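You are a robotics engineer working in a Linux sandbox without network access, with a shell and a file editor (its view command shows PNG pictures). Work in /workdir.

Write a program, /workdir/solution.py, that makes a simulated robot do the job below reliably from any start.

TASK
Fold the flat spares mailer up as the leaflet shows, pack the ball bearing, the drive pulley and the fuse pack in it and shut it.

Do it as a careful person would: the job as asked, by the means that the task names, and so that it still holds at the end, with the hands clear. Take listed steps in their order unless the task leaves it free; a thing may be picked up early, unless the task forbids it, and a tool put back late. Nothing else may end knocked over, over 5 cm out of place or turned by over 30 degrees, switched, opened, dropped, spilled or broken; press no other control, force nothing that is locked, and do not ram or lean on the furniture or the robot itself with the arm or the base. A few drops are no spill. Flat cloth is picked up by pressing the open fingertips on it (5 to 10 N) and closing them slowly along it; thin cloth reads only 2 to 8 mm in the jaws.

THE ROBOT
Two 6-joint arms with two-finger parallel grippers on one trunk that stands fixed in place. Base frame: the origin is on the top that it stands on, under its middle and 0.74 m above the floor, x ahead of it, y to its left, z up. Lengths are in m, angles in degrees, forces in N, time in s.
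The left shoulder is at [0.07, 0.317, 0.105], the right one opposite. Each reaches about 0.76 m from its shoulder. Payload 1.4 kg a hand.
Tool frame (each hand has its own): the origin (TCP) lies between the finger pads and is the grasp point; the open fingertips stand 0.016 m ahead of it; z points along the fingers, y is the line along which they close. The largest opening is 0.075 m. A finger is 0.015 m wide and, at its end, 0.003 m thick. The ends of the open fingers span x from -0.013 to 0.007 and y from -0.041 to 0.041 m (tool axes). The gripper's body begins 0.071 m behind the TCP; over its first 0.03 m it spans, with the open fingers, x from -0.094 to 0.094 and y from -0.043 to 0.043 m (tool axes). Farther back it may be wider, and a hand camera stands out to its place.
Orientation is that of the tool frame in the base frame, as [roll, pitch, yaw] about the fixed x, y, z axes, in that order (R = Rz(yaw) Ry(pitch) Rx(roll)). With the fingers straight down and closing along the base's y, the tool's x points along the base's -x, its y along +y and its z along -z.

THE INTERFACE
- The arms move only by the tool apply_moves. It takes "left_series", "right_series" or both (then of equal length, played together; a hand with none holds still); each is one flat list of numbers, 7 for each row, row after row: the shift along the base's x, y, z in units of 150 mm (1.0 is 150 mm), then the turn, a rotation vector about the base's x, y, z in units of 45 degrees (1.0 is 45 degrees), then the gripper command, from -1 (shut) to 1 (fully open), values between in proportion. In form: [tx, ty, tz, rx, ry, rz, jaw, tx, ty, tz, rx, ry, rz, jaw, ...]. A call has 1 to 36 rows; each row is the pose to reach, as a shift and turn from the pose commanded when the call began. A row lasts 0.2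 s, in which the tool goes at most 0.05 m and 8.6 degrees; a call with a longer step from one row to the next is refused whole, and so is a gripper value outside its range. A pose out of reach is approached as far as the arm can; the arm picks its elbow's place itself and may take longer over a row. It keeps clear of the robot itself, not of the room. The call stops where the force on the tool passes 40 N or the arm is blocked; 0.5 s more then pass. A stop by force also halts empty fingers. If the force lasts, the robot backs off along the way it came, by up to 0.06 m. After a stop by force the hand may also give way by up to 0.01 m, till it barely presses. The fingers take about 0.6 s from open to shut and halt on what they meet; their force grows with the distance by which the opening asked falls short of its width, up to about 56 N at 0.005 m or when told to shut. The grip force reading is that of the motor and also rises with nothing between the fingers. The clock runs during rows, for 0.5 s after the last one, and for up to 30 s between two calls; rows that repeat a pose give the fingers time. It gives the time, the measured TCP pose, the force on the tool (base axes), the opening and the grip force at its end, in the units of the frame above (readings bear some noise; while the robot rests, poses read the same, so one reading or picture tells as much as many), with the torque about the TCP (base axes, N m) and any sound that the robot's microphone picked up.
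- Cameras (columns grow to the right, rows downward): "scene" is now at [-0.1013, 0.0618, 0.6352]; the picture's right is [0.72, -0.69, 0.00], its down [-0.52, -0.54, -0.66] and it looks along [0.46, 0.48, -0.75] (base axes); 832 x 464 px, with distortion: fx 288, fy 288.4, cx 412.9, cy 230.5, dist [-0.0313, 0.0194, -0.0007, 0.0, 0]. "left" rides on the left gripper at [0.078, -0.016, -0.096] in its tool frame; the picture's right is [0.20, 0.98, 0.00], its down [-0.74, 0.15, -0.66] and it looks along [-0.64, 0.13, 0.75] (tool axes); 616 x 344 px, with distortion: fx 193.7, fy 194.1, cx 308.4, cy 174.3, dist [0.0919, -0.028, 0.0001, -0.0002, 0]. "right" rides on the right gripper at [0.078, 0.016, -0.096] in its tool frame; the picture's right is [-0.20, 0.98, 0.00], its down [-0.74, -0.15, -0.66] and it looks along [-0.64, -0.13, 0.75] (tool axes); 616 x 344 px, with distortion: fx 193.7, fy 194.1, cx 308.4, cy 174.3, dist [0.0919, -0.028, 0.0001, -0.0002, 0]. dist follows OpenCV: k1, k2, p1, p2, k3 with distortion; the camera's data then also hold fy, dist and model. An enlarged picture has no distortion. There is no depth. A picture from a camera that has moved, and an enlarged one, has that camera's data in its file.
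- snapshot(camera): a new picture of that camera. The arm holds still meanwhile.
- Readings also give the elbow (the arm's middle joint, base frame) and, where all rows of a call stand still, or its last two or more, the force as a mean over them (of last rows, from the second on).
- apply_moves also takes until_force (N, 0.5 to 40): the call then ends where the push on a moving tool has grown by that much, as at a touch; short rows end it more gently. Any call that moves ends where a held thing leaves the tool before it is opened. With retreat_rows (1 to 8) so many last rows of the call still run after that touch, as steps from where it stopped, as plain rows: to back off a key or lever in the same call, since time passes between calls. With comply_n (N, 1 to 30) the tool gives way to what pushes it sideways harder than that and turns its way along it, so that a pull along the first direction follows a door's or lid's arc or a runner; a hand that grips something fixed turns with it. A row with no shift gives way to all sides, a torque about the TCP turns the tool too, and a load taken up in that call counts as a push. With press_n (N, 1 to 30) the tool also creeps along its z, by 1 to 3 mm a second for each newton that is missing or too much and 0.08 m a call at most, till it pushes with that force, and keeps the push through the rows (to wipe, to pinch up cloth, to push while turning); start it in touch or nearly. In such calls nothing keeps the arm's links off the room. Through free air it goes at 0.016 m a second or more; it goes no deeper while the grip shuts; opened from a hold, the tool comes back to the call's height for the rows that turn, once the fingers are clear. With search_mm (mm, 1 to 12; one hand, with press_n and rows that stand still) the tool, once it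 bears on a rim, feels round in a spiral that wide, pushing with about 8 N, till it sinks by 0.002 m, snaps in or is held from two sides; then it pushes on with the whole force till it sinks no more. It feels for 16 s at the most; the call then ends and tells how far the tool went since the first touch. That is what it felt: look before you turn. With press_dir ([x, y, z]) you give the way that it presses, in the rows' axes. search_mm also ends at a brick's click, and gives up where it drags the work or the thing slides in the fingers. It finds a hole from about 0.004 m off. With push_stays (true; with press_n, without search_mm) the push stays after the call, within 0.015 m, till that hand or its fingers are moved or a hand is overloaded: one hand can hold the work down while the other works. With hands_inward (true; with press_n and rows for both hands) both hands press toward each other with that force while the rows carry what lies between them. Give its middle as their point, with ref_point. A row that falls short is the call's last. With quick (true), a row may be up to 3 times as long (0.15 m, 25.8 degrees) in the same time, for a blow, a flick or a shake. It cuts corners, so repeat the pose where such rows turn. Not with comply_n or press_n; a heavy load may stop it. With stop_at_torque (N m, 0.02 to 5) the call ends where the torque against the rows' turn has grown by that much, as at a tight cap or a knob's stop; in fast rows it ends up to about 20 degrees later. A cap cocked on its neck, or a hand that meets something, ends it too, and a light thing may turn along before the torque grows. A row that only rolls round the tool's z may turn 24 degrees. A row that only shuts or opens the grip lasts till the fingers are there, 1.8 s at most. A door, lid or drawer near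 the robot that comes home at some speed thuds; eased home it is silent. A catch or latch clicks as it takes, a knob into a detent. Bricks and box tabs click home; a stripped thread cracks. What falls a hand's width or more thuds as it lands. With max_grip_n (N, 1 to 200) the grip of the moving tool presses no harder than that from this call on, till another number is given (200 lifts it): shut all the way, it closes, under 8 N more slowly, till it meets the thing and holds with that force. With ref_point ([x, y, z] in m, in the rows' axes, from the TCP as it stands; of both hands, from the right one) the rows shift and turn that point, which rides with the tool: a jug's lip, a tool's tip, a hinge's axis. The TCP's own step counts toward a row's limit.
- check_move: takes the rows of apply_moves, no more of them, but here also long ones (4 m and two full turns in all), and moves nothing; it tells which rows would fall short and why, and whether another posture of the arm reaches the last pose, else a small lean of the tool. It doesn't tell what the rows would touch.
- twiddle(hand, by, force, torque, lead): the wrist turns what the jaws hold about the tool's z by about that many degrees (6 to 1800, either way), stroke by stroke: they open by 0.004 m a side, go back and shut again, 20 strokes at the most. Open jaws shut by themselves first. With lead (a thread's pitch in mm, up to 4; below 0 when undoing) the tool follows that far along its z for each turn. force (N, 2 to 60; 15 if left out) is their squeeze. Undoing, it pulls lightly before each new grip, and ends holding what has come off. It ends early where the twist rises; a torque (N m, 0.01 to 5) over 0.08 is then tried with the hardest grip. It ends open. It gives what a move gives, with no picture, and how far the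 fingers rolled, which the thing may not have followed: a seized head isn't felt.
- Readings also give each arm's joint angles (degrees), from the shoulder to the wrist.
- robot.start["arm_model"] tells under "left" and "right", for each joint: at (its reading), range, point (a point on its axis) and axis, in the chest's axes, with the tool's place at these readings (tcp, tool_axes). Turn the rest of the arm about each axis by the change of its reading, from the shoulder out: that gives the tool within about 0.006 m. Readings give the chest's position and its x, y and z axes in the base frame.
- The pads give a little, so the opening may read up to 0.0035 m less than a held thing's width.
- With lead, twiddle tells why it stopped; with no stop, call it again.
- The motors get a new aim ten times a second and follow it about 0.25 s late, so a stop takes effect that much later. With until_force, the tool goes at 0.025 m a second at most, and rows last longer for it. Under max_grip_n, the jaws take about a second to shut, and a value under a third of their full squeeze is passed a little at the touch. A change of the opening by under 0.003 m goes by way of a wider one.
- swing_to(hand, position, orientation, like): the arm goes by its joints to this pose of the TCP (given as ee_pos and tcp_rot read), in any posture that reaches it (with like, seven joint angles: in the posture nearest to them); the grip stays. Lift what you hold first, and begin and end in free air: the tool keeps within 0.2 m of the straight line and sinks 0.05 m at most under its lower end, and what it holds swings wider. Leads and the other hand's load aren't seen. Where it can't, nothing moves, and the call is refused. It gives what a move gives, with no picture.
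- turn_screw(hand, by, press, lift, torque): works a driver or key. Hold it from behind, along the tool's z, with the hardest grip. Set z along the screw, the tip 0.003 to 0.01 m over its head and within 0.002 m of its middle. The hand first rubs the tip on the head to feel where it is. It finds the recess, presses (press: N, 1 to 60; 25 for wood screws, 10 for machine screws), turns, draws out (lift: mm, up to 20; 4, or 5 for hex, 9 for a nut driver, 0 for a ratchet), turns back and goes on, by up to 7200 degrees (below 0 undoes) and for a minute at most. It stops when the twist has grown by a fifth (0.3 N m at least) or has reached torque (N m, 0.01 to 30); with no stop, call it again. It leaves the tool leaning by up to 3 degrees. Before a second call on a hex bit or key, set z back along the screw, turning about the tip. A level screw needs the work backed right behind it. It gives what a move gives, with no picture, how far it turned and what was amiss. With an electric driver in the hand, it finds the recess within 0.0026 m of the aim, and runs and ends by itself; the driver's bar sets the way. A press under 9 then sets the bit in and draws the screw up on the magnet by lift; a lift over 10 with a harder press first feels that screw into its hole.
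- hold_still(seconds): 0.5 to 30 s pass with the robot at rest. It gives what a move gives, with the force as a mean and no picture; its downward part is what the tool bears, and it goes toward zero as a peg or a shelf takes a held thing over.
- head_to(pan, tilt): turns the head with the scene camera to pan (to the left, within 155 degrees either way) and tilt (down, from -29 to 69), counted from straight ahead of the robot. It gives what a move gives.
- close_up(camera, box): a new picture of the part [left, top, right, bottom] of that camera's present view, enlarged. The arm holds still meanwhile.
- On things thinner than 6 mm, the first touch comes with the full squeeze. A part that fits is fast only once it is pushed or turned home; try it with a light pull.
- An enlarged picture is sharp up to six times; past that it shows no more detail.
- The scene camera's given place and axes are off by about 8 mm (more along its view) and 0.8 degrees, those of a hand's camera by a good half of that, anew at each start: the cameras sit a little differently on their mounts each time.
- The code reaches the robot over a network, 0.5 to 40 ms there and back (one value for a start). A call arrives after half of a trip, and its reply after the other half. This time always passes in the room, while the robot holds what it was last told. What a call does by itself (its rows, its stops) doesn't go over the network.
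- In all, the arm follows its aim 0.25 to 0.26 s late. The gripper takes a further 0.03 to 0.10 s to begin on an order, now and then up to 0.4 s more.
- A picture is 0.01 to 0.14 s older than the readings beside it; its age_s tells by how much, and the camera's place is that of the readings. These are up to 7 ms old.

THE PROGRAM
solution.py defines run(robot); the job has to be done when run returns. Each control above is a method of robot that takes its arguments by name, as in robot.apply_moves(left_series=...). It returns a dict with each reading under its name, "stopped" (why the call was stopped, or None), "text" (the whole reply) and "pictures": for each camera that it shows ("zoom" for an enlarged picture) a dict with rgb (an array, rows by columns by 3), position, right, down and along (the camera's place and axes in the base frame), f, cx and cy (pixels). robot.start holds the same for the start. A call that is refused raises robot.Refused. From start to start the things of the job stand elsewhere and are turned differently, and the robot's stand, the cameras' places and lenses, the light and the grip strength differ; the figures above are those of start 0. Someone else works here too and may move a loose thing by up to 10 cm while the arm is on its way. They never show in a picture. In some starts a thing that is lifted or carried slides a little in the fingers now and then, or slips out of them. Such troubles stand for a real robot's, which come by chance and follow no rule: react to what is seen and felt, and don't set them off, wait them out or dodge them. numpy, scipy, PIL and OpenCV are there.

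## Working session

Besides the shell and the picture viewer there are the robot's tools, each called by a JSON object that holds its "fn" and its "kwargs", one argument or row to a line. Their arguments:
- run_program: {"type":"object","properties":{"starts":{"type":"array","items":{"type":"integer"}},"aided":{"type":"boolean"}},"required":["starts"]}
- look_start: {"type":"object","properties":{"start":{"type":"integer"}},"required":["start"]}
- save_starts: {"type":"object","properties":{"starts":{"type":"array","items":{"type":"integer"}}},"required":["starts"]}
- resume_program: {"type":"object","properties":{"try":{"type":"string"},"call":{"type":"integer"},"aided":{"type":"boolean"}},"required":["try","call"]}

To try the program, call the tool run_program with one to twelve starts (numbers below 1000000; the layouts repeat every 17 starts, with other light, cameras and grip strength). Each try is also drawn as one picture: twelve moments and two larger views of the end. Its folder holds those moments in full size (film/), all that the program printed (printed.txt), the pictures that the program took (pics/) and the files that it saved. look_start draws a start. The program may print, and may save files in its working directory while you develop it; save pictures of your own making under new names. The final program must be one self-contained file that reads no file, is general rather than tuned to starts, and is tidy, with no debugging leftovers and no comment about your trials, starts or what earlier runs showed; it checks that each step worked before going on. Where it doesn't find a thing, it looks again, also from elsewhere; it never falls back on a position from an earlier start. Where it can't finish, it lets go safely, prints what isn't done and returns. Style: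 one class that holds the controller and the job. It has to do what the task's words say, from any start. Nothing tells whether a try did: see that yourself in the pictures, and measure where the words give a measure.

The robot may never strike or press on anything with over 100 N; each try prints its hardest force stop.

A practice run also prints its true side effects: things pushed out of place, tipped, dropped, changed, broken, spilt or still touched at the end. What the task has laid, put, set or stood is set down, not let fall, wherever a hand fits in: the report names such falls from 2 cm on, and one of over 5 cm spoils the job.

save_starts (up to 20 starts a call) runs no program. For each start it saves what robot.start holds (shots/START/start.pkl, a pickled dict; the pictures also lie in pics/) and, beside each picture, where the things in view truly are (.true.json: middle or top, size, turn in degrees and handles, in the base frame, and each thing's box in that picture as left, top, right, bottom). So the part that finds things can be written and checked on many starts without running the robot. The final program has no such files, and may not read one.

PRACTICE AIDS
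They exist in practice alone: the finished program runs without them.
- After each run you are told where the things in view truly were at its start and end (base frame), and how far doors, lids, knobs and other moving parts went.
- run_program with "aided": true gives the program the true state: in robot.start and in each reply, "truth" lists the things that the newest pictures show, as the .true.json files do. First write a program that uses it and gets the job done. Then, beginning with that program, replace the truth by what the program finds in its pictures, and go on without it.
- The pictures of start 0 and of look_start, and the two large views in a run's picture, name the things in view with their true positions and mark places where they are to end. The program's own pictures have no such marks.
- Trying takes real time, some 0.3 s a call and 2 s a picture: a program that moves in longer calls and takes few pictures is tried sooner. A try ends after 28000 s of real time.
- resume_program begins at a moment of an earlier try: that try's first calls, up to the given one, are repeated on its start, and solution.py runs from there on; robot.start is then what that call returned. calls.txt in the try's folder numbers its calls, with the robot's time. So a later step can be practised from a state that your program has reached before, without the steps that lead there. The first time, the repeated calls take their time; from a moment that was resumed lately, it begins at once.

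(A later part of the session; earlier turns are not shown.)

{"fn": "resume_program", "kwargs": {
  "try": "064_start38",
  "call": 78,
  "aided": true
}}

```text
start 38: the program ran to its end; ended at 568 s after 122 calls; force stops 0; side effects: none; picture: runs/068_start38/film.png
truly, at the start (base frame, m): flat spares mailer middle [0.258, 0.089, 0.002], turned -12.0 degrees; ball bearing middle [0.223, 0.487, 0.009], turned 112.0 degrees; flat spares mailer inside top [0.258, 0.09, 0.003], turned -12.0 degrees; drive pulley middle [0.384, -0.153, 0.009], turned -179.0 degrees; fuse pack middle [0.193, 0.609, 0.009], turned 1.0 degrees; flat spares mailer right lid wing middle [0.398, 0.248, 0.002], turned to 0.0 degrees (shut 90.0, open 0.0); flat spares mailer lid flap middle [0.312, 0.348, 0.002], turned to 0.0 degrees (shut 90.0, open 0.0); flat spares mailer lid middle [0.295, 0.266, 0.002], turned to -0.0 degrees (shut 90.0, open 0.0); flat spares mailer right back ear middle [0.39, 0.156, 0.002], turned to 0.0 degrees (shut 90.0, open 0.0); flat spares mailer back wall middle [0.277, 0.18, 0.002], turned to -0.0 degrees (shut 90.0, open 0.0); flat spares mailer left lid wing middle [0.193, 0.29, 0.002], turned to 0.0 degrees (shut 90.0, open 0.0); flat spares mailer right side middle [0.371, 0.065, 0.002], turned to 0.0 degrees (shut 90.0, open 0.0); flat spares mailer left back ear middle [0.164, 0.203, 0.002], turned to 0.0 degrees (shut 90.0, open 0.0); flat spares mailer right front ear middle [0.352, -0.028, 0.002], turned to -0.0 degrees (shut 90.0, open 0.0); flat spares mailer inner wall middle [0.228, -0.056, 0.002], turned to 0.0 degrees (shut 90.0, open 0.0); flat spares mailer left side middle [0.145, 0.112, 0.002], turned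 to 0.0 degrees (shut 90.0, open 0.0)
truly, at the end (base frame, m): flat spares mailer middle [0.298, 0.024, 0.002], turned -91.0 degrees; ball bearing middle [0.223, 0.487, 0.009], turned 112.0 degrees; flat spares mailer inside top [0.3, 0.024, 0.003], turned -91.0 degrees; drive pulley middle [0.382, -0.185, 0.009], turned -175.0 degrees; fuse pack middle [0.193, 0.609, 0.009], turned 1.0 degrees; flat spares mailer left side middle [0.299, 0.116, 0.026], turned to 89.2 degrees (shut 90.0, open 0.0); flat spares mailer left back ear middle [0.363, 0.088, 0.026], turned to 92.8 degrees (shut 90.0, open 0.0); flat spares mailer right side middle [0.297, -0.068, 0.026], turned to 89.1 degrees (shut 90.0, open 0.0); flat spares mailer wall top middle [0.232, 0.025, 0.05], turned to 84.1 degrees (shut 90.0, open 0.0); flat spares mailer inner wall middle [0.236, 0.025, 0.027], turned to 95.0 degrees (shut 90.0, open 0.0); flat spares mailer right front ear middle [0.232, -0.038, 0.026], turned to 89.6 degrees (shut 90.0, open 0.0); flat spares mailer front wall middle [0.229, 0.025, 0.026], turned to 89.4 degrees (shut 90.0, open 0.0); flat spares mailer left lid wing middle [0.484, 0.127, 0.001], turned to 0.4 degrees (shut 90.0, open 0.0); flat spares mailer right back ear middle [0.362, -0.042, 0.026], turned to 92.5 degrees (shut 90.0, open 0.0); flat spares mailer back wall middle [0.392, 0.023, 0.002], turned to -0.4 degrees (shut 90.0, open 0.0); flat spares mailer right lid wing middle [0.481, -0.083, 0.001], turned to 0.3 degrees (shut 90.0, open 0.0)
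truly, parts that move: flat spares mailer right lid wing turns from 90 (shut) to 0 (open) degrees: 0 at the start, 0 to 0.3 on the way, 0.3 at the end; flat spares mailer lid flap turns from 90 (shut) to 0 (open) degrees: 0 at the start, 0 to 0.4 on the way, 0.4 at the end; flat spares mailer lid turns from 90 (shut) to 0 (open) degrees: -0 at the start, -1.1 to -0 on the way, -0.2 at the end; flat spares mailer right back ear turns from 90 (shut) to 0 (open) degrees: 0 at the start, -32.6 to 156 on the way, 92.5 at the end; flat spares mailer back wall turns from 90 (shut) to 0 (open) degrees: -0 at the start, -0.8 to 0.3 on the way, -0.4 at the end; flat spares mailer left lid wing turns from 90 (shut) to 0 (open) degrees: 0 at the start, 0 to 0.4 on the way, 0.4 at the end; flat spares mailer right side turns from 90 (shut) to 0 (open) degrees: 0 at the start, 0 to 147.8 on the way, 89.1 at the end; flat spares mailer left back ear turns from 90 (shut) to 0 (open) degrees: 0 at the start, -33.6 to 156.2 on the way, 92.8 at the end
FAILED 200 once
```

```bash
cd /workdir; cut -c1-600 runs/068*/say.txt | grep -v -e pried -e '] in ' -e rests -e under | sed 's/| [0-9,-]*//'
```

```text
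[85] held l:[-136.1 0.9 27.4] F[-20 -4 3] o75  ls=33
[96] held r:[135.5 -2.8 26.2] F[21 -5 1] o75  rs=32
obs101 [279.7 32.8 -87.4] err[-0.6 0.3 0. ] 1.00
[108] -127,-0.6,1.0 F-8,-0,11 138/-5 ;107 -127,-0.5,1.1 F-12,-0,15 143/-16 ;108  lbe=-16 lfe=-16 ls=143
[109] over l:[-61.7 0.3 20.8] F[-8 0 12] o0  lbe=-34 lfe=-34 ls=148
obs113 [280.5 32.8 -87.4] err[0.3 0.2 0. ] 1.00 ls=88-1 lfe=-16-1 lbe=-16-0
[122] 126,2.6,1.2 F10,2,11 138/-5 ;121 126,2.6,0.8 F11,1,14 143/-15 ;122  rbe=-15 rfe=-15 rs=143
[123] over r:[62.1 2.9 21.1] F[8 0 12] o0  rbe=-33 rfe=-33 rs=148
obs127 [279.9 33.2 -87.3] err[-0.1 0.1 0.2] 1.00 rs=88-1 rfe=-16-1 rbe=-16-0
[130] pinched 0 r:[90.8 99.3 31.6] F[3 -3 0] o2  lbe=-14 lfe=-13 ls=66 rbe=4 rfe=-16 rs=84
[132] over r:[80.2 39. 34.4] F[-6 3 0] o2  rbe=156 rs=82
obs137 [279.7 23.5 -88.4] err[-0.3 -0.1 -0.1] 1.00 ls=84-1 rs=82-1 rbe=93-1
[140] pinched 0.1 r:[91.4 -101.2 32.3] F[1 1 3] o2  lbe=-12 lfe=-12 rbe=93 rfe=4 rs=83
[142] over r:[80.8 -28. 36.2] F[-4 5 2] o2  rfe=158 rs=84
obs147 [280.3 14.1 -89.5] err[-0.1 0.1 -0.1] 1.00 ls=83-1 rs=84-1 rfe=94-1
[150] pinched 0.1 l:[-90.6 99.7 30.6] F[1 5 0] o2  lbe=3 ls=83 rfe=94 rs=66
[152] over l:[-79.8 37.3 35.5] F[4 1 -1] o2  lbe=156 ls=81 rs=67
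obs157 [280.9 20.8 -89. ] err[ 0.2 -0. 0. ] 1.00 ls=81-1 rs=84-1 lbe=93-0
[160] pinched 0.1 l:[-89.9 -102. 29.3] F[-1 1 1] o2  lbe=93 lfe=3 ls=84 rs=66
[162] over l:[-77.8 -27.5 33.2] F[5 5 0] o2  lfe=157 rs=65
obs167 [284.3 28.9 -88.4] err[ 0.1 -0. -0.1] 1.00 ls=84-1 rs=84-1 lfe=94-2
[169] lifted l:[-89.7 -4.7 59.4] F[-2 -5 -3] o2 r:[108.6 -144.4 4.4] F[3 3 3] o73  lfe=94 l=-1 rs=84
[171] down l:[-90.3 -7.7 74.2] F[-1 0 -4] o25 r:[67.4 -143.3 1.7] F[2 1 4] o73  fw=1 iw=2 ls=89 wt=2
[173] pinched r:[62.1 -80.8 74.8] F[-3 3 2] o2  fw=84 l=-0
[175] over r:[60.5 -101.8 48.] F[1 -6 3] o2  fw=34 iw=92 wt=10
[176] free r:[57.9 -96.6 100.1] F[-1 -2 -3] o25  fw=44 iw=53 wt=1
obs179 [278.8 30.5 -88.3] err[-0.3 -0. -0.2] 1.00 front=44+3 inner=53+1
[188] 47,-93.6,81.3 F3,-6,-3 58/1/53/94/84 ;182 49,-67.3,76.9 F3,-6,-3 74/4/68/94/84 ;183 49,-57.4,67.4 F1,-5,1 89/5/75/94/84 ;184 52,-61.9,46.0 F-3,-0,6 82/10/111/89/87 ;185 60,-59.9,25.7 F-2,1,5 89/10/134/90/89 ;186 62,-58.8,15.9 F-1,2,6 90/12/139/90/90 ;187 61,-52.0,7.5 F0,-1,7 90/8/137/90/89 ;188  fw=90 iw=137 lfe=90 ls=89 rfe=90 rs=89 wt=8
[191] 60,-56.6,6.1 F-2,8,1 90/20/136/90/89 ;189 61,-64.6,5.9 F-2,5,0 91/57/122/90/90 ;190 61,-64.6,5.9 F-2,5,0 91/58/122/90/90 ;191  fw=91 iw=122 wt=58
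[191] squeezed r:[60.5 -65.2 5.9] F[-2 5 0] o8 
[193] 57,-63.4,7.8 F-3,4,-1 90/70/107/90/89 ;193  fw=90 iw=107 wt=70
[194] 57,-64.1,7.9 F-4,6,-1 90/70/110/90/89 ;194  iw=110
  >>195 heard: click, click
[195] 57,-64.1,8.0 F-3,3,-2 90/86/95/90/89 ;195  iw=95 wt=86
obs200 [279.1 30.5 -89.6] err[-0.2 -0.2 -0.3] 0.92 front=89-8 top=84-44 inner=95+51
obs200 [281.7 29.9 -89.5] err[ 2.4 -0.7 -0.2] 0.90 front=89-1 top=84-96 inner=95-52
obs200 [279.3 30.1 -89.6] err[ 0.1 -0.5 -0.2] 0.92 front=89-7 top=84-42 inner=95+25
[200] FAILED once l:[-269.8 -31.6 106.9] F[1 1 -3] o0 r:[330.7 -34.4 105.7] F[-2 0 -4] o30  wt=84
[200] end t= 568.2 
```

```bash
cd /workdir && ls -la src dev && wc -l src/*
```

```text
dev:
total 276
drwxr-xr-x 2 agent agent   4096 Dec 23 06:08 .
drwxr-xr-x 9 agent agent   4096 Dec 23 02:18 ..
-rw-r--r-- 1 agent agent  28468 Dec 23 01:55 cal1.pkl
-rw-r--r-- 1 agent agent   2057 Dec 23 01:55 cal1.py
-rw-r--r-- 1 agent agent    955 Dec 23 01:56 cal2.py
-rw-r--r-- 1 agent agent 107441 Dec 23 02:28 cal3.pkl
-rw-r--r-- 1 agent agent   2707 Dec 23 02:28 cal3.py
-rw-r--r-- 1 agent agent   1026 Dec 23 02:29 cal4.py
-rw-r--r-- 1 agent agent    915 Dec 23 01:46 cam.py
-rw-r--r-- 1 agent agent   3006 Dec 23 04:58 clr.py
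-rw-r--r-- 1 agent agent   1892 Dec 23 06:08 dry.py
-rw-r--r-- 1 agent agent    651 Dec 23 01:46 e1.py
-rw-r--r-- 1 agent agent    702 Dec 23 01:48 e2.py
-rw-r--r-- 1 agent agent   1063 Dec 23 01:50 e3.py
-rw-r--r-- 1 agent agent    900 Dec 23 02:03 e4.py
-rw-r--r-- 1 agent agent    660 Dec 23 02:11 e5.py
-rw-r--r-- 1 agent agent    856 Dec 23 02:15 e6.py
-rw-r--r-- 1 agent agent    709 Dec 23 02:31 env.py
-rw-r--r-- 1 agent agent   1966 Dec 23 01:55 fit.py
-rw-r--r-- 1 agent agent    835 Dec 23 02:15 fr.py
-rw-r--r-- 1 agent agent   5632 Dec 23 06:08 hook.py
-rw-r--r-- 1 agent agent   1359 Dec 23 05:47 lay.py
-rw-r--r-- 1 agent agent   9456 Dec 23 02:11 lib.py
-rw-r--r-- 1 agent agent   1678 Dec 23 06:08 margin.py
-rw-r--r-- 1 agent agent    565 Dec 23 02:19 mk.py
-rw-r--r-- 1 agent agent    555 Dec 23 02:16 o.py
-rw-r--r-- 1 agent agent    545 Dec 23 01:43 sheet.py
-rw-r--r-- 1 agent agent    699 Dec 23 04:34 t.py
-rw-r--r-- 1 agent agent    442 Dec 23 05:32 t1.py
-rw-r--r-- 1 agent agent    759 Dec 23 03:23 tr.py
-rw-r--r-- 1 agent agent   1074 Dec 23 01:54 true_poses.json
-rw-r--r-- 1 agent agent   1590 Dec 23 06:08 tv.py
-rw-r--r-- 1 agent agent    179 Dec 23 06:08 x.py
-rw-r--r-- 1 agent agent    990 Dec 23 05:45 y.py

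src:
total 76
drwxr-xr-x 2 agent agent  4096 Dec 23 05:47 .
drwxr-xr-x 9 agent agent  4096 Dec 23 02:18 ..
-rw-r--r-- 1 agent agent 15169 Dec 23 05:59 a_head.py
-rw-r--r-- 1 agent agent  6395 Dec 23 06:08 a_track.py
-rw-r--r-- 1 agent agent 15413 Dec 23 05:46 b_ctrl.py
-rw-r--r-- 1 agent agent  4585 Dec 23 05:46 c_blank.py
-rw-r--r-- 1 agent agent 14440 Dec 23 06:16 d_fold.py
-rw-r--r-- 1 agent agent  3971 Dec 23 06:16 f_job.py
  336 src/a_head.py
  114 src/a_track.py
  292 src/b_ctrl.py
   88 src/c_blank.py
  250 src/d_fold.py
   88 src/f_job.py
 1168 total
```

```bash
cd /workdir && cat src/a_head.py src/a_track.py
```

```text
"""Folds the spares mailer, packs the three parts and shuts it.

Lengths are in mm, angles in degrees, forces in N. The box frame has its origin
on the bench under the middle of the base panel, x to the mailer's right and
y toward the lid. A hand's pose is that of the point between its fingertips.
"""
import re
from itertools import zip_longest

import cv2
import numpy as np
from scipy.ndimage import gaussian_filter, map_coordinates, maximum_filter
from scipy.optimize import least_squares
from scipy.spatial import ConvexHull
from scipy.spatial.transform import Rotation


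def vec(*values):
    return np.array(values, float)


HANDS = ('left', 'right')
SIDE = {'left': -1, 'right': 1}
OTHER = {'left': 'right', 'right': 'left'}
ARM_BASE = {'left': vec(60, 300, 105), 'right': vec(60, -300, 105)}
JOINT_MIN = vec(-148, -88, 2, -88, -88, -118)
JOINT_MAX = vec(148, 118, 175, 88, 88, 118)
JOINT_STIFFNESS = vec(80, 80, 80, 10, 10, 10) * 1e3      # N mm / rad
# How far a joint lags behind its command, going down and going up.
JOINT_LAG = np.array([(-0.42, -0.92, -1.06, -0.83, -0.8, -0.83), (0.36, 0.83, 0.74, 0.63, 0.85, 0.65)])
JOINT_PLAY = vec(0.21, 0.03, 0.02, 0.07, 0.12, 0.05)
LINK_FLEX = 0.08                                        # give beyond the motors, as a share of theirs
FLANGE_TO_TOOL = np.array([[0, 0, 1.], [0, 1, 0], [-1, 0, 0]])
WRIST_TO_TIP = vec(182.3, 0, -44)
LINKS = [(2, (20, 0, 0)), (1, (0, 0, 264)), (1, (245, 0, 60)), (1, (74, 0, 0)), (2, (0, 0, 0)), (0, WRIST_TO_TIP)]
HAND_WEIGHT, HAND_CENTRE = vec(0, 0, -10), vec(-44, 0, -110)
TCP_TO_TIP = vec(0, 0, 16)
OPEN = 75.0
# Spread of an arm's errors: joint zeros, base shift and tilt, camera shift and tilt.
ERROR_SPREAD = vec(2, 2, 2, 4, 3, 3, 12, 12, 12, 1, 1, 1, 4, 4, 4, .5, .5, .5)

CARD = 3.2
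HALF_OUTLINE = [(33, -168.4), (34.6, -171.2), (66, -171.2), (67.6, -168.4), (86.2, -168.4),
                (86.2, -124.7), (128, -124.7), (138.1, -105.5), (138.1, -66), (139.7, -66),
                (139.7, 66), (138.1, 66), (138.1, 100.3), (128, 119.6), (95.3, 119.6),
                (94.5, 123.9), (103, 129.3), (112, 140.5), (127.2, 166.3), (127.2, 222.3),
                (87.8, 237.7), (87.5, 245.2), (82.4, 245.2), (70.5, 285)]
OUTLINE = np.array([(x, y, CARD) for x, y in HALF_OUTLINE]
                   + [(-x, y, CARD) for x, y in HALF_OUTLINE[::-1]])
CUTOUTS = [np.array([(side * x, y, CARD) for x, y in ((x0, y0), (x0, y1), (x1, y1), (x1, y0))][::side])
           for x0, x1, y0, y1 in ((32, 69, -65.2, -60.9), (93.2, 95.3, -117, -69), (91.6, 95.3, 69, 117))
           for side in (1, -1)]
# Each panel's parent, a point on its crease in the flat blank, and the heading from crease to panel.
CREASES = {'front': ('base', 0, -69.1, -90), 'top': ('front', 0, -117.2, -90), 'inner': ('top', 0, -123.9, -90),
           'back': ('base', 0, 69.1, 90), 'lid': ('back', 0, 117.2, 90), 'flap': ('lid', 0, 245.2, 90),
           'left side': ('base', -91.5, 0, 180), 'right side': ('base', 91.5, 0, 0),
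           'left wing': ('lid', -87, 180, 180), 'right wing': ('lid', 87, 180, 0),
           'left front ear': ('left side', -117, -65.7, -90), 'right front ear': ('right side', 117, -65.7, -90),
           'left back ear': ('left side', -117, 65.7, 90), 'right back ear': ('right side', 117, 65.7, 90)}
# Panel outlines, anticlockwise: the right halves of those in the middle, and those on the right.
MIDDLE_PANELS = {'base': [(91.5, -69.1), (91.5, 69.1)], 'front': [(93.2, -117.2), (93.2, -69.1)],
                 'top': [(89.1, -123.9), (89.1, -117.2)], 'inner': [*HALF_OUTLINE[:5], (86.2, -123.9)],
                 'back': [(91.6, 69.1), (91.6, 117.2)], 'lid': [(87.5, 117.2), (87.5, 245.2)],
                 'flap': [(82.4, 245.2), (70.5, 285)]}
RIGHT_PANELS = {'side': [(91.5, -66), (139.7, -66), (139.7, 66), (91.5, 66)],
                'wing': [(87.5, 122.8), *HALF_OUTLINE[15:21]],
                'front ear': [(95.3, -124.7), (128, -124.7), (138.1, -105.5), (138.1, -66), (95.3, -66)],
                'back ear': [(95.3, 66), (138.1, 66), (138.1, 100.3), (128, 119.6), (95.3, 119.6)]}
PANELS = {**{name: half + [(-x, y) for x, y in half[::-1]] for name, half in MIDDLE_PANELS.items()},
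          **{f'{hand} {name}': [(side * x, y) for x, y in corners[::side]]
             for name, corners in RIGHT_PANELS.items() for hand, side in SIDE.items()}}
STANDING_SIDES = {hand + ' side': (55, 95) for hand in HANDS}
BLANK_MIDDLE = vec(0, 57, 0)
WORK_SPOT = vec(280, 15, -90)       # x, y, yaw: both hands reach it and the head sees into the box
HEAD_POSE = dict(pan=10.0, tilt=58.0)
# x, y, z in the box frame, then turn, lean and heading of the lean
CALIBRATION_POSES = [(120, 0, 70, 50, 15, 60), (100, -50, 70, -15, 10, 60), (120, -20, 80, 0, 35, 90),
                     (150, 50, 70, 25, 50, 90), (140, 60, 120, 60, 40, 80), (130, 110, 100, 90, 20, 45),
                     (120, 170, 90, 120, 25, 70), (120, 50, 50, 125, 15, 80)]


class Failed(Exception):
    """A step of the job could not be done."""


# ---------------------------------------------------------------- geometry

def norm(v):
    return np.linalg.norm(v, axis=-1)


def unit(v):
    return v / (norm(v)[..., None] + 1e-12)


def wrap(angle):
    return (angle + 180) % 360 - 180


def heading(v):
    return np.degrees(np.arctan2(v[1], v[0]))


def rot(x=0.0, y=0.0, z=0.0):
    """Rotation matrix of a rotation vector."""
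    return cv2.Rodrigues(np.radians(vec(x, y, z)))[0]


def rotvec(matrix):
    return np.degrees(Rotation.from_matrix(matrix[:3, :3]).as_rotvec())


def frame(origin=(0, 0, 0), axes=np.eye(3)):
    pose = np.eye(4)
    pose[:3, :3], pose[:3, 3] = axes, origin
    return pose


def nudge(six):
    return frame(six[:3], rot(*six[3:6]))


def flat_frame(place):
    return frame((place[0], place[1], 0), rot(z=place[2]))


def apply(pose, points):
    return np.asarray(points, float) @ pose[:3, :3].T + pose[:3, 3]


def between(a, b):
    """The nudge that takes pose a to pose b."""
    step = np.linalg.inv(a) @ b
    return np.append(step[:3, 3], rotvec(step))


def pointing(turn=0.0, lean=0.0, toward=0.0):
    """Tool axes: fingers down and turned about the vertical, then leant to point toward a heading."""
    return rot(z=toward) @ rot(y=-lean) @ rot(z=turn - toward) @ np.diag([-1.0, 1, -1])


def folding(panel, angles):
    """Takes a panel's points from the flat blank to where they are with the creases at these angles."""
    if panel == 'base':
        return np.eye(4)
    parent, x, y, outward = CREASES[panel]
    pivot, axis = vec(x, y, CARD / 2), rot(z=outward) @ (0, -1, 0)
    return folding(parent, angles) @ frame(pivot, rot(*angles[panel] * axis)) @ frame(-pivot)


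def along_polygon(corners, step):
    """Points spread along a closed polygon, with the polygon's direction at each."""
    points, directions = [], []
    for a, b in zip(corners, np.roll(corners, -1, 0)):
        count = int(norm(b - a) / step)
        points += [a + (b - a) * (i + 0.5) / count for i in range(count)]
        directions += [unit(b - a)] * count
    return np.array(points), np.array(directions)


def arm_chain(hand, q):
    """A point on each joint's axis, the axes, and the nominal fingertip pose at joint angles q."""
    point, axes, pivots, spindles = ARM_BASE[hand], np.eye(3), [], []
    for angle, (spindle, link) in zip(q - (0, 0, 90, 0, 0, 0), LINKS):
        pivots.append(point)
        spindles.append(axes[:, spindle])
        axes = axes @ rot(*angle * np.eye(3)[spindle])
        point = point + axes @ link
    return np.array(pivots), np.array(spindles), frame(point, axes @ FLANGE_TO_TOOL)


def forward(hand, q):
    return arm_chain(hand, q)[2]


def inverse(hand, pose):
    """Nominal joint angles of a fingertip pose; out of reach, the elbow comes out below its range."""
    axes = pose[:3, :3] @ FLANGE_TO_TOOL.T
    wrist = pose[:3, 3] - axes @ WRIST_TO_TIP - ARM_BASE[hand]
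    m = rot(z=-heading(wrist)) @ axes
    pitch = np.arctan2(-m[2, 0], m[0, 0])
    out, up = norm(wrist[:2]) - 20 - 74 * np.cos(pitch), wrist[2] + 74 * np.sin(pitch)
    a, b, d = 264, np.hypot(245, 60), np.hypot(out, up)
    shoulder = np.arctan2(out, up) - np.arccos(np.clip((a * a + d * d - b * b) / (2 * a * d), -1, 1))
    elbow = np.pi - np.arccos(np.clip((a * a + b * b - d * d) / (2 * a * b), -1, 1)) + np.arctan2(60, 245)
    if d > a + b - 3:
        elbow = 0.0
    return np.append(heading(wrist), np.degrees([
        shoulder, elbow, pitch - shoulder - elbow + np.pi / 2,
        np.arcsin(np.clip(m[1, 0], -1, 1)), np.arctan2(-m[1, 2], m[1, 1])]))


def joint_margin(q):
    return min((q - JOINT_MIN).min(), (JOINT_MAX - q).min())


def levers(hand, q, at):
    """How the tool point `at` moves for a radian of each joint."""
    pivots, spindles, pose = arm_chain(hand, q)
    return np.cross(spindles, apply(pose, at) - pivots)


def deflection(hand, q, force, at):
    """How far the motors give under a force at the tool point `at`."""
    return np.degrees(levers(hand, q, at) @ force / JOINT_STIFFNESS)


def sag(hand, q):
    """How far the links bend, unseen by the motors, under the hand's weight."""
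    return LINK_FLEX * deflection(hand, q, HAND_WEIGHT, HAND_CENTRE)


def base_shift(hand, errors):
    return frame(ARM_BASE[hand]) @ nudge(errors[6:12]) @ frame(-ARM_BASE[hand])


def arm_pose(hand, q, errors, play=0.0):
    """Fingertip pose of an arm with these errors; `play` tells which way each motor bears."""
    return base_shift(hand, errors) @ forward(hand, q + errors[:6] + sag(hand, q) - JOINT_PLAY * play)


# ---------------------------------------------------------------- pictures

def project(view, points, pose=None):
    """Pixels of points in a view; those behind the camera land far outside the picture."""
    local = apply(np.linalg.inv(view['pose'] if pose is None else pose), points)
    xy = local[..., :2] / np.maximum(local[..., 2:], 1e-3)
    r2 = np.minimum((xy ** 2).sum(-1, keepdims=True), 3.2)
    return view['centre'] + view['focal'] * xy * (1 + view['dist'][0] * r2 + view['dist'][1] * r2 ** 2)


def in_picture(view, pixels, border=4):
    return ((pixels > border) & (pixels < vec(*view['rgb'].shape[1::-1]) - 1 - border)).all(-1)


def sample(image, pixels):
    return map_coordinates(image, [pixels[..., 1], pixels[..., 0]], order=1, mode='nearest')


def edge_normals(view, points, directions, pose=None):
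    """Pixels of edge points and their normals, outward for an anticlockwise outline seen from above."""
    pixels = project(view, points, pose)
    tangents = unit(project(view, points + directions, pose) - pixels)
    return pixels, tangents[:, ::-1] * (-1, 1)


def steepest_drop(image, pixels, normals, reach):
    """Where the image falls most along each normal, and by how much."""
    offsets = np.arange(-reach - 2, reach + 2.01, 0.25)
    values = sample(image, pixels[:, None] + offsets[:, None] * normals[:, None])
    drops = values[:, :-8] - values[:, 8:]
    return pixels + offsets[4:-4][drops.argmax(1), None] * normals, drops.max(1)


def fit_outline(view, camera_in_box, spread, reaches):
    """Fits the flat blank's outline over the unknowns of camera_in_box(unknowns).

    Gives the unknowns, their covariance and the number of outline points that match.
    """
    points, directions = map(np.vstack, zip(*[along_polygon(cut, 4) for cut in [OUTLINE, *CUTOUTS]]))
    brown = cv2.GaussianBlur(view['rgb'][..., 0] - view['rgb'][..., 2], (0, 0), 0.8)
    grey = view['rgb'].mean(-1)
    x = np.zeros(len(spread))
    for reach in reaches:
        pixels, normals = edge_normals(view, points, directions, camera_in_box(x))
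        edges, drops = steepest_drop(brown, pixels, normals, reach)
        good = (drops > 12) & in_picture(view, pixels)
        good &= sample(grey, edges + 5 * normals) > 0.5 * sample(grey, edges - 4 * normals)
        spacing = norm(project(view, points + directions, camera_in_box(x)) - pixels)
        normals *= np.sqrt(spacing.clip(0, 1))[:, None]

        def misfit(x):
            gaps = (project(view, points[good], camera_in_box(x)) - edges[good]) * normals[good]
            return np.append(gaps.sum(1), 0.3 * x / spread)

        fit = least_squares(misfit, x, loss='cauchy', f_scale=reach / 6, x_scale=spread, max_nfev=15)
        x = fit.x
    covariance = np.linalg.inv(3 * fit.jac.T @ fit.jac + np.diag(spread ** -2.0))
    return x, covariance, int((abs(fit.fun[:-len(x)]) < 0.8).sum())


MAP_STEP = 4.0
MAP_GRID = np.stack(np.meshgrid(np.arange(-200, 760, MAP_STEP), np.arange(-860, 860, MAP_STEP)), -1)


def to_map(points):
    return np.round((np.asarray(points)[..., :2] - MAP_GRID[0, 0]) / MAP_STEP).astype(np.int32)


def plan_view(view, grid, height):
    """The picture laid onto a level grid of points, black where it doesn't reach."""
    pixels = project(view, np.dstack([grid, np.full(grid.shape[:2], height)])).astype(np.float32)
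    return cv2.remap(view['rgb'], pixels.clip(-9, 9999), None, cv2.INTER_LINEAR)


def search_blank(view):
    """Rough place of the flat blank: where its outline best parts brown from not brown."""
    plan = plan_view(view, MAP_GRID, CARD)
    seen = plan.sum(-1) > 0
    brown = np.log((plan[..., :2].min(-1) + 20) / (plan[..., 2] + 20))
    brown = np.where(seen, brown - np.percentile(brown[seen], 25), 0.1).clip(0, 0.35).astype(np.float32)
    best = (-np.inf, None)
    for yaw in range(-180, 180, 4):
        corners = ((OUTLINE - BLANK_MIDDLE) @ rot(z=yaw).T)[:, :2] / MAP_STEP + 70
        shape = cv2.fillPoly(np.zeros((141, 141), np.float32), [np.round(corners).astype(np.int32)], 1)
        score = cv2.filter2D(brown, -1, 1.03 * shape - cv2.GaussianBlur(shape, (0, 0), 3),
                             borderType=cv2.BORDER_REPLICATE)
        if score.max() > best[0]:
            middle = MAP_GRID.reshape(-1, 2)[score.argmax()]
            best = (score.max(), vec(*(middle - (rot(z=yaw) @ BLANK_MIDDLE)[:2]), yaw))
    return best[1]


def find_fingertips(view, mount, opening):
    """Tool points and pixels of the two fingertips' corners in a hand camera's picture."""
    light = cv2.GaussianBlur(view['rgb'].max(-1), (0, 0), 0.7)
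    found = []
    for side in (-1, 1):
        corner = vec(5, side * (opening / 2 + 1), 0)
        tip, root = project(view, [corner, corner + (-6, 6 * side, -42)], mount)
        way, length = unit(tip - root), norm(tip - root)
        across = way[::-1] * (-1, 1)
        u, v = np.meshgrid(np.linspace(-0.5, 0.5, 201) * length, np.linspace(0, 1.5, 301) * length)
        pixels = root + u[..., None] * across + v[..., None] * way
        patch = sample(light, pixels)
        dark, bright = np.percentile(patch[:60], 15), np.median(patch[200:])
        _, labels = cv2.connectedComponents((patch < (dark + bright) / 2).astype(np.uint8))
        if bright < 1.6 * dark or not labels[0].any():
            continue
        rows, columns = np.nonzero(labels == np.bincount(labels[0])[1:].argmax() + 1)
        end = rows > rows.max() - 8
        if 100 < rows.max() < 295 and np.ptp(columns[end]) < 30:
            found.append((corner, pixels[rows.max(), int(round(columns[end].mean()))]))
    return found


def panel_edges(name):
    """Points and directions along a panel's cut edges, in the flat blank."""
    points, directions = along_polygon(np.array([(x, y, CARD / 2) for x, y in PANELS[name]]), 4)
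    cut = np.ones(len(points), bool)
    for child, (parent, x, y, outward) in CREASES.items():
        if name in (child, parent):
            cut &= abs((points - (x, y, 0)) @ rot(z=outward)[:, 0]) > 0.8
    if name == 'base':
        return points, directions, cut, np.zeros(len(points), bool)
    _, x, y, outward = CREASES[name]
    return points, directions, cut, abs((points - (x, y, 0)) @ rot(z=outward)[:, 0]) < 0.8


EDGES = {name: panel_edges(name) for name in PANELS}
HULLS = {name: ConvexHull(corners).equations for name, corners in PANELS.items()}


def mailer_edges(angles, eye, hide=True):
    """The mailer's edges as seen from `eye`, in the box frame: points, directions and which are in sight."""
    poses = {name: folding(name, angles) for name in PANELS}
    eyes = {name: (eye - pose[:3, 3]) @ pose[:3, :3] for name, pose in poses.items()}
    parts = []
    for name, (points, directions, cut, crease) in EDGES.items():
        outward, angle = directions @ rot(z=90), angles.get(name, 0)
        shows_cut = ((eyes[name] - points) * outward).sum(1, keepdims=True) > 0
        face = np.where(shows_cut, 0, vec(0, 0, np.sign(eyes[name][2])))
        corner = outward * np.tan(np.radians(min(angle, 90) / 2)) - (0, 0, 1)
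        shows_crease = name in MIDDLE_PANELS and angle > 30 and min(unit(eyes[panel])[2] for panel in (name, CREASES[name][0])) < -0.3
        parts.append((apply(poses[name], points + CARD / 2 * np.where(crease[:, None], corner, face)),
                      directions @ poses[name][:3, :3].T, cut | crease & shows_crease, np.full(len(points), name)))
    points, directions, seen, owners = map(np.concatenate, zip(*parts))
    for name, pose in poses.items() if hide else ():
        local = (points - pose[:3, 3]) @ pose[:3, :3]
        depth = (CARD / 2 - local[:, 2]) * np.sign(eyes[name][2])
        crossing = local + (eyes[name] - local) * (depth / (abs(depth) + abs(eyes[name][2])))[:, None]
        inside = (crossing[:, :2] @ HULLS[name][:, :2].T + HULLS[name][:, 2]).max(1) < 0
        seen &= ~(inside & (depth > 0.3) & (owners != name))
    return points, directions, seen


def edge_maps(view):
    """How clearly the picture shows an edge, from 0 to 1, for eight headings of its normal."""
    light = np.log(cv2.GaussianBlur(view['rgb'], (0, 0), 1) + 25)
    light = np.dstack([light.mean(-1), 1.5 * (light[..., 0] - light[..., 2])])
    down, right = np.gradient(light, axis=(0, 1))
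    power = np.array([cv2.GaussianBlur(((right * np.cos(a) + down * np.sin(a)) ** 2).sum(-1), (0, 0), 1.3)
                      for a in np.arange(8) * np.pi / 8])
    return (power / (power + max(10 * np.median(power), 3e-4))).astype(np.float32), power


def normal_bins(normals):
    return np.round(np.arctan2(normals[:, 1], normals[:, 0]) * 8 / np.pi).astype(int) % 8


def fit_mailer(view, place, angles, ranges, slide=36):
    """Fits the part-folded mailer's place and creases to a picture.

    The creases in `ranges` are searched between their bounds, the others are only trimmed. Gives
    the place, the angles and the share of the edges that the picture bears out.
    """
    sharp, power = edge_maps(view)
    ridges = sharp * power / (maximum_filter(power, (1, 7, 7)) + 1e-9)
    size = vec(*sharp.shape[:0:-1]) - 1

    def edges_in_view(place, angles):
        camera = np.linalg.inv(flat_frame(place)) @ view['pose']
        points, directions, seen = mailer_edges(angles, camera[:3, 3])
        pixels, normals = edge_normals(view, points, directions, camera)
        weights = seen * in_picture(view, pixels) * norm(project(view, points + directions, camera) - pixels)
        return points, pixels, normals, weights

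    def support(pixels, normals, weights):
        columns, rows = np.moveaxis(np.round(pixels.clip(0, size)).astype(int), -1, 0)
        return (soft[normal_bins(normals), rows, columns] - 0.2) @ weights

    def best_place(place, angles, slide, step):
        points, _, normals, weights = edges_in_view(place, angles)
        used, steps = weights > 0, np.arange(-slide, slide + 0.1, step)
        shifts = np.array([(x, y, 0) for x in steps for y in steps])
        scores = np.array([support(project(view, apply(flat_frame(place + (0, 0, turn)), points[used])
                                           + shifts[:, None]), normals[used], weights[used]) for turn in steps / 2.5])
        turn, shift = np.unravel_index(scores.argmax(), scores.shape)
        return place + shifts[shift] + (0, 0, steps[turn] / 2.5)

    angles = dict(angles)
    for reach, step in ((slide, 4), (6, 1.5)):
        soft = gaussian_filter(ridges, (0, 0.6 * step, 0.6 * step))
        place = best_place(place, angles, reach, step)
        for name, (low, high) in ranges.items():
            angles[name] = max(np.arange(low, high + 0.1, 2.5),
                               key=lambda angle: support(*edges_in_view(place, {**angles, name: angle})[1:]))

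    first = x = np.append(place, list(angles.values()))
    spread = np.append((20, 20, 10), [20 if name in ranges else 4 for name in angles])
    for reach in (6, 4, 3):
        _, pixels, normals, weights = edges_in_view(x[:3], dict(zip(angles, x[3:])))
        offsets = np.arange(-reach, reach + 0.1, 0.25)
        line = pixels[:, None] + offsets[:, None] * normals[:, None]
        where = [normal_bins(normals)[:, None] + 0 * offsets, line[..., 1], line[..., 0]]
        peaks = map_coordinates(power, where, order=1).argmax(1)
        clear = map_coordinates(sharp, where, order=1).max(1)
        good = (weights > 0) & (clear > 0.35) & (abs(offsets[peaks]) < reach)
        edges = pixels + offsets[peaks, None] * normals
        eye = apply(np.linalg.inv(flat_frame(x)), view['pose'][:3, 3])

        def misfit(x):
            points = apply(flat_frame(x), mailer_edges(dict(zip(angles, x[3:])), eye, hide=False)[0])
            gaps = ((project(view, points) - edges) * normals).sum(1) * np.sqrt(weights) * clear
            return np.append(gaps[good], 2 * (x - first) / spread)

        x = least_squares(misfit, x, loss='soft_l1', x_scale=spread, max_nfev=4).x
    return x[:3], dict(zip(angles, x[3:])), weights @ (clear > 0.4) / (weights.sum() + 1e-6)
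```

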